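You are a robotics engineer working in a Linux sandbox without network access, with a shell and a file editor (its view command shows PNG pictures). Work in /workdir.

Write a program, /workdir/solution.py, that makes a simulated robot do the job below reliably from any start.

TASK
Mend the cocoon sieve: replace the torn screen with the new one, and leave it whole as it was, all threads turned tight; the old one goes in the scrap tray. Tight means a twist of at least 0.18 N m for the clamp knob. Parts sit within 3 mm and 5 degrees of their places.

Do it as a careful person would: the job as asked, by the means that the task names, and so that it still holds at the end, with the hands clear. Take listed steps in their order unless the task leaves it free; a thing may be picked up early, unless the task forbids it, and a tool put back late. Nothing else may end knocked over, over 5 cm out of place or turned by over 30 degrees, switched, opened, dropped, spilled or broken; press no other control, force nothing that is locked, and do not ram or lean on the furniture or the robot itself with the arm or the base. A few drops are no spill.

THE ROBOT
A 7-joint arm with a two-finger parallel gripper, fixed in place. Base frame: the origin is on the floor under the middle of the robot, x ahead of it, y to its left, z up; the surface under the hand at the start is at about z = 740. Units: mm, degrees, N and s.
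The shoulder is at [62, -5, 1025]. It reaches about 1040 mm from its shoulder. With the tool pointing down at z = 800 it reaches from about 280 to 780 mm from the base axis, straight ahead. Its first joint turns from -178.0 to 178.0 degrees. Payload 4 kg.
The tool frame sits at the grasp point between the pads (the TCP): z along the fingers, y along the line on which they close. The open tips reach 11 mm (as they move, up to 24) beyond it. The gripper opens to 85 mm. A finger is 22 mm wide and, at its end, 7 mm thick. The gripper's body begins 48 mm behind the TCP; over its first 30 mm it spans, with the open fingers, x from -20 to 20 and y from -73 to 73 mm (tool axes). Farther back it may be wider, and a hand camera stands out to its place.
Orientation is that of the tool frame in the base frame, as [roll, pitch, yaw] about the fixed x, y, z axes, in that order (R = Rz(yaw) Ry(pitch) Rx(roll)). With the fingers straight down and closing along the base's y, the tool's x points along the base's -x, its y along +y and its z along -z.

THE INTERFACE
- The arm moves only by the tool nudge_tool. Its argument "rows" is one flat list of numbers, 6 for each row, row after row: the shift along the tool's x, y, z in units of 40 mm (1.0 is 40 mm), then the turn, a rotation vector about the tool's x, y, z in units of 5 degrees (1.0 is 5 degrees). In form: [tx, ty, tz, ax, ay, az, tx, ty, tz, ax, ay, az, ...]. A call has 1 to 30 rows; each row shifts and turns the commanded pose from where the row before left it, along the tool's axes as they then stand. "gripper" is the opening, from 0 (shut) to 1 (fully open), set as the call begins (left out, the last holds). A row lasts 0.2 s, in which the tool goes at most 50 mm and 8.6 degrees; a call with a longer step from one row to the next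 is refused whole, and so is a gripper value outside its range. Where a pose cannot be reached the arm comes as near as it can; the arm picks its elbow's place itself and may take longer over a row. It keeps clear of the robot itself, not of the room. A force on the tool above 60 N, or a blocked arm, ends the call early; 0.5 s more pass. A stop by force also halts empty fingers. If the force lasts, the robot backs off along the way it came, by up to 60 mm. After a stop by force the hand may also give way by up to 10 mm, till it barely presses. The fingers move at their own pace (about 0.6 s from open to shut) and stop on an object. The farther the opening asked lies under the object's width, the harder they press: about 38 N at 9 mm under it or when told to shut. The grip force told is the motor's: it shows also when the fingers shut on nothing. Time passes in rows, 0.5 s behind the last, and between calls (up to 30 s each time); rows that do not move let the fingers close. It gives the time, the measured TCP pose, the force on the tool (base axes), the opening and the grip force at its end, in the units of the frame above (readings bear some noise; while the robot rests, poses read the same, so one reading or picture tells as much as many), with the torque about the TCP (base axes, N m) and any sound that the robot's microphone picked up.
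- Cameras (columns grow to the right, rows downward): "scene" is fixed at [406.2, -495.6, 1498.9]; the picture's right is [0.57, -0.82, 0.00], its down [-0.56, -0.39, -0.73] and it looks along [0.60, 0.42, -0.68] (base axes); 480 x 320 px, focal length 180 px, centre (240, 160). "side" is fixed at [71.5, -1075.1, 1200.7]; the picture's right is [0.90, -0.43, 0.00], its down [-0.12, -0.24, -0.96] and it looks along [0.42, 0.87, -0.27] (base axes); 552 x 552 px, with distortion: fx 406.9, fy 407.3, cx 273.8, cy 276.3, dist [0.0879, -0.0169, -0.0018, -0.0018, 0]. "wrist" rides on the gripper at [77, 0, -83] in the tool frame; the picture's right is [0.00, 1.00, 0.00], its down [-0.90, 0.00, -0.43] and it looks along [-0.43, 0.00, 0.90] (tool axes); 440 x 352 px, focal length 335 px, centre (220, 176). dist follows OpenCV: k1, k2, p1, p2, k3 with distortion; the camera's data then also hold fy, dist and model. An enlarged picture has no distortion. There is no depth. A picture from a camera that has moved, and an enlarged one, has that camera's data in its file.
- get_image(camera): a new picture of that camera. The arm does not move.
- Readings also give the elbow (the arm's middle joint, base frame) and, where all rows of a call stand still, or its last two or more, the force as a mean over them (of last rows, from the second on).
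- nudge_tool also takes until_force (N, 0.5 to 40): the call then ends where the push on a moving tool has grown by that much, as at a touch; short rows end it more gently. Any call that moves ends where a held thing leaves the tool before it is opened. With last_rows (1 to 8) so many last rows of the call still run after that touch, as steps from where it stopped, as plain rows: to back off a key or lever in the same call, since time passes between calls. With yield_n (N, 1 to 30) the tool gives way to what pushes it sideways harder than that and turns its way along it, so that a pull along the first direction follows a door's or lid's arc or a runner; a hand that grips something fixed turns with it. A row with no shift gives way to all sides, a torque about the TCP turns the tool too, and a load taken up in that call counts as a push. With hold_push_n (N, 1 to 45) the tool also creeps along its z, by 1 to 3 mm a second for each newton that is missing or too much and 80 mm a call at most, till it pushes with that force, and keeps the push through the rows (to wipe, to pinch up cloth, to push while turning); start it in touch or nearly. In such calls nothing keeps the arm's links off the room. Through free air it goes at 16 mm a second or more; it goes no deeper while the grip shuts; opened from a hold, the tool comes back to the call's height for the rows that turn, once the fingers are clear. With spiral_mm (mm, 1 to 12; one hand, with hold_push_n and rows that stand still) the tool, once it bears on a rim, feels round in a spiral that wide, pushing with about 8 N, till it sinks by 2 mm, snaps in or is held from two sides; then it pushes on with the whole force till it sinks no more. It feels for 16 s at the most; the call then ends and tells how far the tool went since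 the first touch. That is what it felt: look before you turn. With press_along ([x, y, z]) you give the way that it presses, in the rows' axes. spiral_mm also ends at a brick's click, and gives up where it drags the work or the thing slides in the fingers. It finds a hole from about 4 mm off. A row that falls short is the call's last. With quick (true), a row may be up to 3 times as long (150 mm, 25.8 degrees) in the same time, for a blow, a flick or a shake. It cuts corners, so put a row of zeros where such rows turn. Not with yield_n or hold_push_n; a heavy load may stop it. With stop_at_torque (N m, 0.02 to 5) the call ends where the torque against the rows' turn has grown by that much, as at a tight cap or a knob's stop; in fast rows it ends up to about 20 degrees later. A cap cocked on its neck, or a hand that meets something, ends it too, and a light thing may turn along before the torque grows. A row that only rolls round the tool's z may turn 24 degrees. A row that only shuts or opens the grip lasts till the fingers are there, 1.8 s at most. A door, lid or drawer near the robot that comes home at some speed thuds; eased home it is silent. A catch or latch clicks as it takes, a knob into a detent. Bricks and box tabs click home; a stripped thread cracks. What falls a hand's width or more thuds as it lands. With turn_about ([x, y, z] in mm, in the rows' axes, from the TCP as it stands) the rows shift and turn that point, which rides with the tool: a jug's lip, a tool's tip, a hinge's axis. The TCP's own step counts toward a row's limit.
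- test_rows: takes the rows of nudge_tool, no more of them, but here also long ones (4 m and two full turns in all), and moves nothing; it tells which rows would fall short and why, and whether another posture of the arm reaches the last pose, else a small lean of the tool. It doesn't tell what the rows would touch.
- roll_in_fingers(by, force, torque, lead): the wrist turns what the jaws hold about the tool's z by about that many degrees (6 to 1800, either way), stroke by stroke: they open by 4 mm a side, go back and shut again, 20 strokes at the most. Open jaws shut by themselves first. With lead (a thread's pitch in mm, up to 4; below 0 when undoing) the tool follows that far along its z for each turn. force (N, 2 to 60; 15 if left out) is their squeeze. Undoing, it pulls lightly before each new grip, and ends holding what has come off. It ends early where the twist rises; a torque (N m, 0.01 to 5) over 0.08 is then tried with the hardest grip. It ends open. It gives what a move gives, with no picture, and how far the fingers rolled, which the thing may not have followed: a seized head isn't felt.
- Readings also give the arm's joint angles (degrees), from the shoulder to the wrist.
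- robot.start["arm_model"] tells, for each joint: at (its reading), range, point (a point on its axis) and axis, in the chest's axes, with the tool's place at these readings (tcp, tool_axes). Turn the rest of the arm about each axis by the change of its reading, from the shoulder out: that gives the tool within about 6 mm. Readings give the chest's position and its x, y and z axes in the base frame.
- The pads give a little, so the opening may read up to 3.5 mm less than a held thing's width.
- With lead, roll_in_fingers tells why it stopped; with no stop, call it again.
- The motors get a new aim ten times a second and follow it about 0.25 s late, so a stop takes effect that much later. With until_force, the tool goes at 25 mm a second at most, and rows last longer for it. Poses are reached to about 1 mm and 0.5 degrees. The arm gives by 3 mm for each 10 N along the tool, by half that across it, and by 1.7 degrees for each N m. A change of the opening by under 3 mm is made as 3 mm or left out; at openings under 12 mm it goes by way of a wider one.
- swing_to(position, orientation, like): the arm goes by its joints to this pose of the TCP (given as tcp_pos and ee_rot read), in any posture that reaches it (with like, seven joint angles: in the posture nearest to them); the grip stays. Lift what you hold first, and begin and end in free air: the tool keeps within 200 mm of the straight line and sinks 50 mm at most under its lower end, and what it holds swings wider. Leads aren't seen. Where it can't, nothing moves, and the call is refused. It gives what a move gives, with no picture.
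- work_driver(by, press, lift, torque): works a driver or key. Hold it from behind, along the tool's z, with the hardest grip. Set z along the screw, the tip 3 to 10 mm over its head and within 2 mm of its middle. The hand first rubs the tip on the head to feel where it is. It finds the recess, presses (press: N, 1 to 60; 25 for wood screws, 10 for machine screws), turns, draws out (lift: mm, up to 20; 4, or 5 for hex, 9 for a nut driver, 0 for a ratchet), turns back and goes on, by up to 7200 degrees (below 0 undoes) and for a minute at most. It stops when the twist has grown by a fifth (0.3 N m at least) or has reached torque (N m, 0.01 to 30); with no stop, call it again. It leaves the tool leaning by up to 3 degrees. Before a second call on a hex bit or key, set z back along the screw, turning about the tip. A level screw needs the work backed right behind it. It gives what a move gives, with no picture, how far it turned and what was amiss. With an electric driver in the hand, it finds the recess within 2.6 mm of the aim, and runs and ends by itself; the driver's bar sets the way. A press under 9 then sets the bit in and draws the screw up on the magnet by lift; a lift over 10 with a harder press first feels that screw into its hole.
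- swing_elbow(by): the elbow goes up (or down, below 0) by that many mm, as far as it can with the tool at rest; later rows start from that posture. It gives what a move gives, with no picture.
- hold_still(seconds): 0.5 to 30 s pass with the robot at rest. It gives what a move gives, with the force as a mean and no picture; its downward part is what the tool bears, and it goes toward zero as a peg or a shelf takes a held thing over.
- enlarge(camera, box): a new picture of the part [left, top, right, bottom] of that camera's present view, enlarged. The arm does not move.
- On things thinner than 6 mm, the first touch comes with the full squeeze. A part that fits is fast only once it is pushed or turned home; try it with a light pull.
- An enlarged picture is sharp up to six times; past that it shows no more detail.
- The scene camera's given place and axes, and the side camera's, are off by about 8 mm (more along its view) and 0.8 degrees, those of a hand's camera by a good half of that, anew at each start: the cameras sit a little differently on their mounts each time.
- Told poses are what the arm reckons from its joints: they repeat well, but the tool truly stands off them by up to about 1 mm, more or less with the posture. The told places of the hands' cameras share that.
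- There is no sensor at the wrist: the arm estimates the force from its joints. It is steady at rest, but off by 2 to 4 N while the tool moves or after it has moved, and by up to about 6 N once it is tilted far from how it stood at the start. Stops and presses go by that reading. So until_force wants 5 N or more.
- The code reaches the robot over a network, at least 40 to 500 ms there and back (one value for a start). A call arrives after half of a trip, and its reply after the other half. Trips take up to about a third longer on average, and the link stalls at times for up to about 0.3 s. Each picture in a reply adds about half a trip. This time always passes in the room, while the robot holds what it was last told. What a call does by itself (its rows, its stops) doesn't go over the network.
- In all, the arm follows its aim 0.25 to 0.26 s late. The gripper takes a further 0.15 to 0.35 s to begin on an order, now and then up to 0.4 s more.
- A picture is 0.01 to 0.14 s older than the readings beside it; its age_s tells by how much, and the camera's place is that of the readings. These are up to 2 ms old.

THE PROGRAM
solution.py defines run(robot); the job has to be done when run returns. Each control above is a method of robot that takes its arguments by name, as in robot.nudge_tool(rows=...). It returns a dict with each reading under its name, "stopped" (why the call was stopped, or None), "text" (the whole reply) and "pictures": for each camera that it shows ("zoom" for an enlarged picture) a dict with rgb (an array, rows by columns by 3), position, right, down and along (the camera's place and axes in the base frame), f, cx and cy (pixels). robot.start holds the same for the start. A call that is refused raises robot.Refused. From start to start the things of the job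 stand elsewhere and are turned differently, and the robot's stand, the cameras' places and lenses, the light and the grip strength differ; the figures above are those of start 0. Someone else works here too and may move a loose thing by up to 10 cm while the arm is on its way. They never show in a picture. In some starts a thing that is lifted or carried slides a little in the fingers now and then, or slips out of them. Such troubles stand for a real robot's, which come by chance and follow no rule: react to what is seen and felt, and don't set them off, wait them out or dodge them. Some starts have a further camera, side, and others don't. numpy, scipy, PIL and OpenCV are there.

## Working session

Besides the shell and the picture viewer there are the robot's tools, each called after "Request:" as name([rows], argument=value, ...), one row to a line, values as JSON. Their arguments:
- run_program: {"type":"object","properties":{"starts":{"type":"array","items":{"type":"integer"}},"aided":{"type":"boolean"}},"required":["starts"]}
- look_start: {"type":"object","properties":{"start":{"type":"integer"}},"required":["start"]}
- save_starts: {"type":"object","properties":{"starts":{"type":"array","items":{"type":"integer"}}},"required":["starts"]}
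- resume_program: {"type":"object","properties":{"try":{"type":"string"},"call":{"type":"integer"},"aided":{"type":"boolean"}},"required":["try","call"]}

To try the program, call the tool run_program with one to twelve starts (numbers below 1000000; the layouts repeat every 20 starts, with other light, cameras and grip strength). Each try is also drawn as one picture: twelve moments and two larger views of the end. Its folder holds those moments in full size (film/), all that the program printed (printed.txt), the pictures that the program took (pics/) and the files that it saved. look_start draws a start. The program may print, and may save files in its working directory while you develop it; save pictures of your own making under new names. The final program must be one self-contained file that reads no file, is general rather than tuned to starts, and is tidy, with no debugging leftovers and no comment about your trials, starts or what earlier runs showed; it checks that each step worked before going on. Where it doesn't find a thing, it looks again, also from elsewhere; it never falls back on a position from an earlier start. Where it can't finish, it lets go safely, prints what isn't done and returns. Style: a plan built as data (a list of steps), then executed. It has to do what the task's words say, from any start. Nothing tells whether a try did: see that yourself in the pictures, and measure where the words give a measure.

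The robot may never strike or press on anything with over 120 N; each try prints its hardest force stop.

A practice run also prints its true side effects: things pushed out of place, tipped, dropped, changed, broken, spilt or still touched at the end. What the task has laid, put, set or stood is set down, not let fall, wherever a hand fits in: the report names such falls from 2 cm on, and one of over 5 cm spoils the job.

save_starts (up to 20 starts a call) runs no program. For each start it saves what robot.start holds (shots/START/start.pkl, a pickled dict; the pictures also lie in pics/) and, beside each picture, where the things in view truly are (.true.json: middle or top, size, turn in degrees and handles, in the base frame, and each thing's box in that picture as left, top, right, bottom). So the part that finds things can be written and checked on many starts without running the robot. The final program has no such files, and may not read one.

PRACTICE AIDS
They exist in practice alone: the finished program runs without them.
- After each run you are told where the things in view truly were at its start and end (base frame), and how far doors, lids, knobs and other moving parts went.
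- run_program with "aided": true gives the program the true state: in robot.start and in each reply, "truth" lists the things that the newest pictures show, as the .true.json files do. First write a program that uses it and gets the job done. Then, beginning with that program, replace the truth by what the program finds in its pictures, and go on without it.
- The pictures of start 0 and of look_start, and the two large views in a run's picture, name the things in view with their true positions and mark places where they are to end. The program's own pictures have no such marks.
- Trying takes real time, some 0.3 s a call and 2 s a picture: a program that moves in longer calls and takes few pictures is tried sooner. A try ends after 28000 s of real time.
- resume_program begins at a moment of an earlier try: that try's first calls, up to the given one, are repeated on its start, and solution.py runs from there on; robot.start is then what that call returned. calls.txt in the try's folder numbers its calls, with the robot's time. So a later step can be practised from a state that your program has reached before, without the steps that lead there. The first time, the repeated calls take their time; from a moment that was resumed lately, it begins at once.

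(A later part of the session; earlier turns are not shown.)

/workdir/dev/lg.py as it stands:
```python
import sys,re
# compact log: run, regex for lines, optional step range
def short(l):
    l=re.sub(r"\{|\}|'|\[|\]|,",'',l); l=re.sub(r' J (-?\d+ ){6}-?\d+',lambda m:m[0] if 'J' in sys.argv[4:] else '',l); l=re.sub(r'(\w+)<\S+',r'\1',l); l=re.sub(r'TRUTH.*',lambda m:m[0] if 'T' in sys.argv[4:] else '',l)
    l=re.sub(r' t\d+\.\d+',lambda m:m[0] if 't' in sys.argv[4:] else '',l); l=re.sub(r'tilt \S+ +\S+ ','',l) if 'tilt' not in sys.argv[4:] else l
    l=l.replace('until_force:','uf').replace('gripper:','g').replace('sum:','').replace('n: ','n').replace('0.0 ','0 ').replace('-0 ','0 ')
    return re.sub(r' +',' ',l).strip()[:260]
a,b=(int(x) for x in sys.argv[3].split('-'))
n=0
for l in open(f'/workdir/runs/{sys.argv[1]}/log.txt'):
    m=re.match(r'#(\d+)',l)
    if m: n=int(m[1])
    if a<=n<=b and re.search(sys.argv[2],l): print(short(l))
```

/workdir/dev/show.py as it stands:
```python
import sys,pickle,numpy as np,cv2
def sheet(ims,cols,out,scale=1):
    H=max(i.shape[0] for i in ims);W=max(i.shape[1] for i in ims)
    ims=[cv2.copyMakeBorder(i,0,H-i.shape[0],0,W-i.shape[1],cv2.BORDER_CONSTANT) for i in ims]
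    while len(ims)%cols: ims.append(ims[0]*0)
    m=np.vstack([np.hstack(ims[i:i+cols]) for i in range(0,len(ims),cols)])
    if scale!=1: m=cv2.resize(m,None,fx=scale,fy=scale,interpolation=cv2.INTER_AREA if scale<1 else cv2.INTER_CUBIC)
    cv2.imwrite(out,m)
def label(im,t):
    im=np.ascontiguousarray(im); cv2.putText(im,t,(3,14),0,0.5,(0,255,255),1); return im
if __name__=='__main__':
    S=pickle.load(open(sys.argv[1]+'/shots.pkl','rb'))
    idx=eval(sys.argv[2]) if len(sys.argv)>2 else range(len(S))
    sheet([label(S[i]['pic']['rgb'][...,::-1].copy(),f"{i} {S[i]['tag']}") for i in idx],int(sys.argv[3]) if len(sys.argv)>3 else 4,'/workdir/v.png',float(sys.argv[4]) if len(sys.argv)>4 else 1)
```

```bash
cd /workdir; grep -n "==== step\|TROUBLE" runs/039_start96/log.txt | sed -n 10,30p; python3 dev/lg.py 039_start96 '.' 172-275 T | grep -v "sweep\|survey" | cut -c1-210
```

```text
214:==== step 9 after call 139 remove ['green screen']
232:==== step 10 after call 152 scrap ['torn screen']
258:==== step 11 after call 169 put_on ['new screen']
302:==== step 12 after call 195 put_on ['green screen']
346:!!!! TROUBLE the green screen sticks on the studs
381:==== step 13 after call 244 put_on ['yellow screen']
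425:==== step 14 after call 270 put_on ['clamp frame']
469:==== step 15 after call 296 screw_on ['first clamp knob']
494:!!!! TROUBLE the first clamp knob does not go onto its stud
553:!!!! TROUBLE the first clamp knob does not go onto its stud
612:!!!! TROUBLE the first clamp knob does not go onto its stud
654:!!!! TROUBLE the fingers missed the first clamp knob
703:!!!! TROUBLE the first clamp knob does not go onto its stud
762:!!!! TROUBLE the first clamp knob does not go onto its stud
775:!!!! TROUBLE gave up at step 15
#172 reach_for n5 90.2 1.2 53.1 -0.2 0.1 -0.5 554.5 -360.6 793.0 179.7 0.3 97.4 F -0.3 -0.6 1.0 M 0.17 -0.03 0.11 w 23.9
#173 reach_for uf 6.0 n7 0.2 -0.6 20 0.3 0.3 0.1 553.6 -360.5 772.3 180 -0.3 97.4 F -1.8 1.1 2.4 M -0.08 -0.02 0.26 w 23.9
#174 clasp g 0 n1 0 0 0 0 0 0 553.6 -360.5 772.4 179.9 -0.3 97.4 F -1.2 0.9 1.5 M -0.04 -0.06 0.25 w 8.1
#175 lift uf 8 n6 0.2 0.1 -30 0 0 0 553.5 -359.6 801.0 -179.9 -0.4 97.4 F -1.3 0.8 0.2 M -0.03 0.02 -0.04 w 8.1
#176 travel n18 131.2 -47.2 -143.5 -0.5 -0.3 111.8 624.4 -203.8 945.6 179.7 0 -14.1 F -1.3 0 -0.2 M 0.07 -0.15 0.07 w 8.1
#177 pic37 look TRUTH new screen 594.0 -249.0 924.0 166.0 0
fit new screen 594.35 -249.09 935.05 yaw -14.09 q 0.95
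fit new screen 594.35 -249.08 935.04 yaw -14.10 q 0.95
check_hold slid 0.36 -0.05 0.04 -0. -0.05 0.06
#178 pic38 look TRUTH new screen 595.0 -249.0 924.0 166.0 0
spot sieve pan 620.36 -124.52 784.1 yaw -14.38 s 0.46
fit sieve pan 620.78 -127.16 784.1 yaw -14.01 q 1.00
#179 travel n5 -4.2 -124.7 16.2 0.3 -0.1 -0.1 651.3 -81.2 929.5 -180 0 -14.1 F -1.0 1.1 0 M -0.12 -0.12 0.05 w 8.1
err 0.99 0.74 0.61 -0.01 -0.04 -0.03
#180 pic39 look TRUTH new screen 621.0 -126.0 908.0 166.0 0
fit new screen 621.54 -126.08 918.52 yaw -14.16 q 0.95
fit new screen 621.54 -126.08 918.53 yaw -14.16 q 0.98
check_hold slid 0.36 -0.06 -0.04 -0. -0.09 0.06
#181 wiggle_down uf 20 n30 0 2.4 18.9 0.1 -0.2 -0.2 650.6 -83.2 910 -179.5 0.4 -13.9 F -1.8 2.1 1.4 M 0.12 -0.1 0.19 w 8.1
#182 wiggle_down uf 20 n30 -0.6 -2.5 2.6 0 0 0 650.9 -81.8 907.3 -179.6 0.3 -14.2 F -0.3 0.1 -1.3 M 0 -0.01 -0.03 w 8.1
#183 wiggle_down uf 20 n4 0 1.3 3.9 0 0 0 650.5 -82.8 903.4 -179.6 0.3 -14.2 F -0.4 0.3 -0.7 M 0.02 0.06 0.15 w 8.1
err 0.18 -0.87 -0.55 0.44 0.1 -0.13
#184 slip_on n3 0 3.5 0 0 0 0 650.2 -83.0 903.9 -179.2 0.3 -14.2 F 1.6 4.7 0.6 M 0.07 0.01 0.02 w 8.1
#185 slip_on n6 0 -7.0 0 0 0 0 650.7 -80.4 903.7 -179.8 0.3 -14.2 F -1.2 -2.6 1.0 M 0.01 0.03 0.05 w 8.1
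#186 slip_on n5 3.5 3.5 0 0 0 0 651.6 -81.3 903.0 -179.6 0.6 -14.3 F -5.0 2.3 1.3 M -0.09 0.1 -0.07 w 8.1
#187 slip_on n6 -7.0 0 0 0 0 0 648.9 -81.9 903.5 -179.6 0 -14.0 F 3.1 0.4 -0.6 M -0.09 -0.02 0.16 w 8.1
#188 slip_on n1 3.3 -0.3 0 0 0 0 650.2 -82.3 903.1 -179.9 0.4 -14.0 F -2.1 0.3 0.1 M -0.05 -0.23 0.1 w 8.1
centre -0.15 -0.26 play 2.6 res 0.12 0.64
#189 wiggle_down uf 20 n30 0.3 -0.3 5.4 -0.1 0.3 0.1 650.2 -82.5 897.9 -180 0 -14.1 F -1.4 0.8 -0.1 M -0.03 -0.08 0.09 w 8.1
#190 wiggle_down uf 20 n24 -0.4 -0.3 3.8 0 0 0 650.2 -80.9 894.3 -179.9 0 -14.0 F -0.7 0.1 -1.0 M 0.04 0.03 0.02 w 8.1
err -0.04 0.75 0.35 0.07 -0.11 0.07
#191 slip_on uf 12 n20 0.3 0.8 78.9 -0.1 -0.1 0.1 650.6 -82.4 816.4 179.9 -0.3 -14.1 F -0.3 0.2 1.6 M -0.08 -0.06 0.17 w 8.1
err 0.36 -0.75 0.95 -0.19 -0.36 -0.03
#192 let_go g 24 n1 0 0 0 0 0 0 649.6 -83.1 815.3 -179.7 0.1 -14.1 F 0.6 1.1 1.4 M -0.16 0.39 0.04 w 24.5
#193 let_go n2 -0.1 -0.2 -30 0 0 0 649.9 -81.7 845.5 -179.7 0.1 -14.1 F 0.7 -0.5 -0.4 M 0.11 0.34 0 w 24.5
#194 travel g 24 n8 -89.4 -0.3 -41.3 -0.3 0.1 -0.1 563.9 -60.2 886.7 179.9 -0.1 -14.2 F 1.0 -0.3 1.2 M 0.06 0.25 0.18 w 24.5
#195 pic40 look TRUTH new screen 621.0 -127.0 795.0 166.0 0
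spot new screen 621.13 -126.81 806.1 yaw -14.01 s 0.39
fit new screen 620.98 -127.48 806.27 yaw -14.23 q 0.96
==== step 12 after call 195 put_on green screen
#196 travel g 24 n15 -205.7 -314.8 43.0 0.2 -0.1 -0.3 439.8 295.5 842.8 179.8 0 -13.7 F -0.5 -0.7 1.3 M 0.17 -0.06 0.06 w 24.5
#197 pic41 look
spot green screen 498.7 229.14 762.16 yaw -13.90 s 0.40
fit green screen 497.92 228.8 762. yaw -13.85 tilt 0. -0. q 0.99
#198 reach_for n5 91.4 -0.6 49.6 0.3 -0.1 0.1 528.2 273.9 792.4 -179.9 0.3 -14.0 F -0.5 1.2 0.6 M -0.15 0.02 0.03 w 24.5
#199 reach_for uf 6.0 n7 -0.5 0.1 19.6 -0.1 0.3 -0.1 528.3 273.5 772.4 -180 0.2 -14.0 F 0.1 -0.7 1.7 M 0.08 0.05 0.17 w 24.5
#200 clasp g 0 n1 0 0 0 0 0 0 528.0 273.7 773.1 -179.6 -0.2 -14.1 F 0.2 -1.1 0.2 M 0.16 0.09 0.05 w 8.1
#201 lift uf 8 n6 0.1 -0.2 -30 0 0 0 528.6 274.0 803.3 179.9 -0.3 -14.0 F -1.0 -0.3 -2.2 M 0.28 -0.11 -0.07 w 8.1
#202 travel n18 211.1 441.3 -140.7 0.1 -0.3 0.2 626.7 -204.8 942.9 -179.9 0.1 -14.0 F -0.8 -0.8 -0.8 M 0.23 0.06 0.09 w 8.1
#203 pic42 look TRUTH green screen 597.0 -250 909.0 166.0 7
fit green screen 595.88 -249.94 932.59 yaw -13.99 q 0.70
fit green screen 595.85 -249.97 932.46 yaw -13.98 q 0.73
check_hold slid -0.59 -0.1 0.34 0. -0.04 0.18
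#204 pic43 look TRUTH green screen 597.0 -251.0 909.0 166.0 7
spot new screen 621.33 -127.13 806.1 yaw -14.23 s 0.68
fit new screen 620.96 -127.87 805.91 yaw -14.09 tilt 0. -0.01 q 0.95
#205 travel n5 -5.5 -124.9 13.5 0.2 0.1 0.1 651.0 -82.2 930.6 -179.8 0.6 -14.2 F -0.7 -0.2 3.8 M 0.23 0.37 0.11 w 8.1
err -0.59 0.73 2.01 0.33 0.49 0.07
#206 pic44 look TRUTH green screen 621.0 -127.0 899.0 166.0 6
fit green screen 619.47 -126.71 919.19 yaw -14.50 q 0.55
fit green screen 619.46 -126.71 919.19 yaw -14.50 q 0.52
check_hold slid -1.1 0.06 -0.69 0. -0.08 -0.2
#207 wiggle_down uf 20 n30 2.0 3.0 19.5 -0.1 0.4 -0.4 652.4 -82.5 911.9 -179.3 0 -13.5 F -1.0 4.8 5.5 M 0.01 0.36 0.11 w 8.4
#208 wiggle_down uf 20 n30 -0.2 -2.6 2.6 0 0 0 653.6 -83.8 910 180 -0.6 -13.6 F 0.4 0.7 3.4 M -0.09 -0.07 0.04 w 8.7
#209 wiggle_down uf 20 n5 -0.4 0.2 4.0 0 0 0 653.4 -81.8 907.6 180 -0.5 -13.6 F -0.8 1.2 7.4 M -0.03 0.03 0.02 w 8.7
err 1.65 1.21 3. -0.14 -0.56 0.29
#210 wiggle_down uf 20 n30 -1.7 1.4 -3.1 0 -0.6 0.3 650.9 -83.5 908.7 -179.9 0 -13.7 F 2.5 2.8 2.0 M -0.07 0.08 0.11 w 8.7
#211 wiggle_down uf 20 n29 0.4 0.2 6.1 0 0 0 651.8 -83.2 904.5 179.9 0.1 -13.9 F -0.2 2.7 7.3 M -0.2 0.21 0.16 w 8.7
err 0.05 -0.19 -0.1 -0.09 0.04 -0.01
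#212 slip_on n3 0 3.5 0 0 0 0 651.4 -83.7 904.2 -179.8 0.1 -13.7 F 1.5 4.8 7.2 M -0.05 0.22 0.11 w 8.7
#213 slip_on n6 0 -7.0 0 0 0 0 652.0 -82.3 903.3 179.7 0 -14.0 F -0.7 -0.7 7.3 M -0.17 0.03 0.15 w 8.7
#214 slip_on n5 3.5 3.5 0 0 0 0 654.2 -83.1 903.4 180 0.1 -13.9 F -2.7 3.4 7.1 M -0.2 -0.05 -0.01 w 8.7
#215 slip_on n6 -7.0 0 0 0 0 0 648.7 -82.5 903.6 180 0.1 -13.8 F 2.2 2.2 6.2 M -0.08 -0.05 0.14 w 8.7
#216 slip_on n1 3.2 0 0 0 0 0 650.7 -83.1 903.4 180 0.1 -13.9 F -0.8 1.7 5.3 M 0 0.06 0.05 w 8.7
centre -0.34 0. play 5.5 res -0.66 0.34
#217 wiggle_down uf 20 n30 1.0 0 5.1 0 0 0 651.5 -81.7 899.1 179.9 0.1 -13.8 F -0.5 3.8 6.9 M -0.15 0.19 0.12 w 9.3
#218 wiggle_down uf 20 n24 -0.3 -0.3 3.7 0 0 0 652.2 -82.2 895.7 179.9 0.2 -13.8 F 1.4 3.5 7.3 M -0.33 0.1 0.15 w 8.7
err 0.78 0.73 1.1 -0.07 0.14 0.09
#219 wiggle_down uf 20 n30 -1.0 0.7 -3.0 0.1 0.1 0.1 651.3 -83.5 897.1 180 0 -14.0 F 1.4 1.7 4.0 M -0.1 0.2 0.01 w 8.7
#220 wiggle_down uf 20 n28 0.4 0.2 4.1 0 0 0 651.4 -83.0 894.9 -179.8 0 -13.9 F 0.3 2.4 6.1 M -0.03 0.14 0.12 w 8.4
err -0.02 -0.07 0.3 0.18 -0.13 -0.01
#221 slip_on uf 12 n15 0 0 56.8 -0.2 -0.1 0 650.3 -85.6 887.0 -179.5 0.2 -13.9 F -0.1 0.2 2.3 M -0.05 0.25 0.12 w 0 STOP stopped in row 2: the held thing left the tool; the commanded pose is now the measured on
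err -1.12 -2.67 48.9 0.51 -0. -0.01
!!!! TROUBLE the green screen sticks on the studs
#222 free_hand g 0 n1 0 0 0 0 0 0 650.3 -85.6 887.0 -179.5 0.1 -13.9 F -0.1 0.2 2.4 M -0.05 0.26 0.12 w 0
#223 travel g 24 n6 -90.3 -3.6 -21.8 -0.5 0.1 0.2 563.3 -61.2 909.4 -180 0.1 -14.0 F -1.2 1.5 0.6 M -0.2 0.11 0.08 w 23.9
#224 pic45 look TRUTH new screen 621.0 -126.0 795.0 166.0 0; green screen 636.0 -104.0 817.0 166.0 0
spot green screen 627.32 -109.51 828.1 yaw -23.09 s 0.17
fit green screen 635.58 -104.32 828.3 yaw -14.61 q 0.88
#227 travel g 85 n9 -12.9 -321.6 -4.4 12.7 -0.1 -41.1 407.5 253.0 1221.2 -179.6 -16.9 36.1 F -0.1 0 1.1 M 0.04 0.05 0 w 85.2
#228 pic46 look
#229 travel g 85 n7 -10.2 254.9 -2.5 -10.2 0.2 32.5 489.6 15.6 1220.2 179.9 -17.1 2.1 F -0.1 0.8 1.2 M 0.02 0.04 0.02 w 85.2
#230 pic47 look
#231 travel g 85 n7 -10 255.4 -2.4 -9.8 -0.3 32.5 424.9 -227.8 1219.9 -179.6 -16.8 -32.0 F 0.6 0.3 -1.0 M 0.13 0.31 0.19 w 85.2
#232 pic48 look
#233 travel g 85 n7 -9.9 254.3 -4.2 -10.2 0.2 32.5 237.1 -393.5 1221.8 179.8 -17.0 -65.7 F -1.3 -0.9 0 M 0.22 -0.04 0.29 w 85.2
#234 pic49 look
#235 travel g 85 n4 114.3 -69.7 57.4 3.3 11.9 -7.1 356.3 -475.3 1209.9 179.9 -29.0 -58.2 F -1.5 -1.4 0.2 M 0.28 -0.04 0.45 w 85.2
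#236 pic50 look
#237 travel g 85 n7 -7.7 -254.5 -4.8 12.9 -0.1 -23.0 534.4 -295.5 1210.6 -179.8 -29.2 -32.0 F -1.4 -2.5 -0.9 M 0.35 -0.21 0.35 w 85.2
#238 pic51 look
#239 travel g 85 n7 -6.3 -253.1 -2.5 12.5 -0.4 -22.8 615.9 -59.6 1210.6 -179.9 -28.4 -6.0 F -1.1 0 -0.8 M 0.09 -0.17 0.13 w 85.2
#240 pic52 look
#241 travel g 85 n7 -6.3 -254.9 -2.9 12.5 0.5 -22.9 584.4 191.3 1210.6 179.7 -29.0 20.2 F -0.3 -1.1 -0.7 M 0.25 -0.15 0.18 w 85.2
#242 pic53 look
spot green screen 636. -105. 828.1 yaw 165.00 s 0.86
spot scrap tray 711. 168. 775.1 yaw 78.00 s 0.93
spot first clamp knob 474. -36. 755.1 yaw 0.00 s 0.92
spot second clamp knob 450. -147. 755.1 yaw 0.00 s 0.91
spot clamp frame 462. 84. 756.1 yaw 165.00 s 0.83
spot yellow screen 402. -264. 762.1 yaw 0.00 s 0.81
spot torn screen 714. 168. 762.1 yaw 78.00 s 0.86
#243 travel g 24 n10 -95.2 228.8 281.8 -8.5 -29.2 33.6 582.8 -34.6 907.2 -179.7 0.4 -14.6 F -1.3 -1.3 0.9 M 0.13 -0.02 0.13 w 24.5
#244 pic54 look
spot green screen 636.35 -104.65 828.1 yaw -15.00 s 0.35
fit green screen 635.75 -103.95 828.21 yaw -14.22 q 0.92
==== step 13 after call 244 put_on yellow screen
#245 travel g 24 n14 -219.7 209.2 64.2 -0.3 0.3 -14.7 329.6 -213.9 842.0 -180 -0.1 -0.1 F 0.1 0.6 1.8 M -0.07 0.19 0.16 w 24.5
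#246 pic55 look
spot yellow screen 402.35 -265.65 762.1 yaw 0.00 s 0.39
fit yellow screen 402.27 -264.48 762.39 yaw 0.91 q 0.97
#247 reach_for n5 90.1 -0.2 48.9 0.1 -0.2 -1.1 420.6 -211.7 793.2 180 0 0.9 F -0.9 -0.2 2.1 M 0.04 0.1 0.14 w 24.5
#248 reach_for uf 6.0 n7 -1.2 1.5 20 0 0 0 419.2 -213.5 773.2 180 0 0.9 F -1.2 0 1.7 M 0.1 -0.06 0.19 w 24.5
#249 clasp g 0 n1 0 0 0 0 0 0 419.1 -213.4 773.3 180 -0.1 0.9 F 0 -0.6 2.1 M 0.15 0.09 0.14 w 8.1
#250 lift uf 8 n6 0.1 0 -30 0 0 0 418.9 -214.3 803.7 -179.9 -0.1 0.9 F -2.8 0.3 -1.2 M 0.11 -0.21 0.09 w 8.1
#251 travel n10 214.5 -53.7 -141.2 -0.1 -0.1 15.1 640.9 -180.2 944.4 179.8 0.2 -13.8 F -0.1 0.2 -1.5 M 0 0.07 0.04 w 8.1
#252 pic56 look TRUTH yellow screen 611.0 -225.0 922.0 166.0 0
fit yellow screen 610.71 -225.52 932.6 yaw -13.80 q 0.90
fit yellow screen 610.71 -225.52 932.6 yaw -13.80 q 0.90
check_hold slid 0.15 -0.15 -0.99 -0. -0.03 0.09
#253 pic57 look
spot green screen 636.1 -103.6 828.1 yaw -14.22 s 0.59
fit green screen 635.65 -104.27 828.07 yaw -14.16 tilt 0. -0.01 q 0.92
#254 travel n5 -4.7 -123.2 14.2 0.2 0.1 0.4 665.8 -60.3 930.2 -180 0.1 -14.4 F 0.2 -0.3 -0.5 M 0.18 0.2 0.17 w 8.1
err 0.25 -1.21 0.28 0.02 0.07 -0.15
#255 pic58 look TRUTH yellow screen 636.0 -105.0 907.0 166.0 0
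fit yellow screen 635.65 -104.55 918.39 yaw -14.47 q 0.92
fit yellow screen 635.65 -104.54 918.39 yaw -14.47 q 0.92
check_hold slid 0.18 0.09 -0.6 -0. -0.04 -0.
#256 wiggle_down uf 20 n30 0.2 0.8 18.8 0 0 -0.3 665.5 -61.1 910.9 -179.9 0.1 -13.9 F 2.0 -0.1 -0.5 M 0.12 0.41 0.01 w 8.1
#257 wiggle_down uf 20 n30 -0.6 -2.5 2.6 0 0 0 665.3 -58.0 908.2 -179.9 0.1 -13.9 F -0.3 -0.1 0.5 M 0.13 -0.03 0.06 w 8.1
#258 wiggle_down uf 20 n4 0.1 1.3 3.9 0 0 0 664.7 -59.4 904.2 -179.9 0.1 -13.9 F -0.8 0.2 1.4 M -0.05 -0.03 0.14 w 8.1
err -0.69 -0.13 -0.33 0.11 0.03 0.25
#259 slip_on n3 0 3.5 0 0 0 0 664.7 -63.2 904.4 -179.9 0.1 -13.9 F -1.1 0 0.5 M 0.04 0.04 0.12 w 8.1
#260 slip_on n6 0 -7.0 0 0 0 0 665.9 -55.8 904.4 -179.9 0.1 -13.8 F -1.5 -0.4 -1.6 M 0.14 -0.08 0.12 w 8.1
#261 slip_on n5 3.5 3.5 0 0 0 0 667.3 -59.1 903.7 -179.9 0.4 -14.3 F -5.1 4.1 -0.8 M -0.23 0.21 -0.21 w 8.1
#262 slip_on n6 -7.0 0 0 0 0 0 661.2 -58.5 904.3 -179.9 0.1 -13.9 F 0.1 -0.2 0.6 M 0.17 0.13 0.08 w 8.1
#263 slip_on n1 2.3 0.2 0 0 0 0 664.1 -59.3 904.2 -179.9 0.1 -13.9 F -1.0 -0.2 -0.4 M 0.06 -0.04 0.12 w 8.1
centre -1.22 0.24 play 7.5 res -0.02 0.1
#264 wiggle_down uf 20 n30 -0.4 1.1 5.9 -0.1 0.1 0.3 662.8 -61.1 898.3 -179.8 0.1 -14.4 F -0.4 0.8 -1.1 M 0.08 0.23 0.2 w 8.1
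#265 wiggle_down uf 20 n25 0.4 -1.2 3.8 0 0 0 663.8 -58.9 894.4 -179.8 0.1 -14.4 F 0.4 1.0 0.8 M -0.09 0.3 0.13 w 8.1
err -0.35 0.31 -0.13 0.21 0.01 -0.25
#266 slip_on uf 12 n9 0.5 0.3 34.4 -0.2 0.1 -0.2 664.5 -59.6 861.6 179.9 -0.1 -14.4 F 1.1 -0.5 2.2 M 0.16 0.41 0.21 w 8.1
err 0.35 -0.39 1.57 -0.13 -0.11 -0.25
#267 let_go g 24 n1 0 0 0 0 0 0 664.3 -59.9 860.2 179.8 0 -14.4 F 0.5 -0.4 1.1 M 0.11 0.2 0.17 w 24.5
#268 let_go n2 0 0.1 -30 0 0 0 664.1 -59.5 891.1 179.9 -0.1 -14.4 F 0.5 0.7 -0.3 M -0.01 0.25 0.02 w 24.5
#269 travel g 24 n6 -88.5 -0.3 -39.9 0.1 -0.1 -0.2 578.3 -37.7 930.1 179.9 -0.2 -13.9 F -0.6 2.2 1.1 M -0.28 0.09 0.13 w 24.5
#270 pic59 look TRUTH yellow screen 634.0 -105.0 839.0 166.0 0
spot yellow screen 636. -103.92 850.1 yaw -14.16 s 0.38
fit yellow screen 634.63 -104.71 850.43 yaw -14.33 q 0.96
==== step 14 after call 270 put_on clamp frame
#271 travel g 24 n12 -213.6 -140.3 92.4 0.2 -0.3 1.0 406.1 151.5 837.9 -180 0.3 -15.1 F -0.1 -0.6 2.4 M 0.06 0.08 0.08 w 24.5
#272 pic60 look
spot clamp frame 462.35 82.35 756.1 yaw -15.00 s 0.39
fit clamp frame 462.97 83.9 756.4 yaw -14.16 q 1.00
#273 reach_for n5 90.4 -0.2 50.3 0.1 0.2 -1.0 492.9 129.7 788.3 -179.6 -0.1 -13.9 F 0 1.5 -0.3 M -0.24 0.24 0.09 w 24.5
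#274 reach_for uf 6.0 n8 0.2 0.8 21.1 -0.4 -0.1 0.3 492.6 129.2 766.5 179.9 0.3 -14.4 F 1.5 0.4 1.7 M 0.01 0.4 0.27 w 24.5
#275 clasp g 0 n1 0 0 0 0 0 0 492.9 129.5 766.6 179.9 0.3 -14.4 F 1.5 0.2 1.8 M 0.08 0.38 0.26 w 8.1
```

```bash
cd /workdir && python3 dev/pics.py 3 1.2 039_start96:37,39,42,44,45,56; grep -h "centre" runs/03[6-9]*/log.txt | grep -o "play [0-9.]*" | sort | uniq -c | tr '\n' ';'
```

```text
      1 play 0.1;      1 play 1.1;      1 play 1.2;      3 play 1.3;      1 play 1.4;      3 play 1.5;      4 play 1.6;      2 play 1.7;      3 play 1.8;      3 play 1.9;      1 play 2.0;      1 play 2.1;      1 play 2.2;      1 play 2.3;      1 play 2.4;      4 play 2.6;      6 play 2.7;      7 play 2.8;     18 play 2.9;     16 play 3.0;      9 play 3.1;      9 play 3.2;     10 play 3.3;      2 play 3.4;      4 play 3.5;      1 play 3.6;      2 play 3.7;      1 play 3.9;      1 play 4.4;      1 play 4.6;      1 play 4.7;      2 play 4.9;      2 play 5.2;      1 play 5.3;      1 play 5.4;      1 play 5.5;      2 play 6.0;      2 play 6.2;      1 play 6.4;      2 play 6.8;      1 play 7.5;
```

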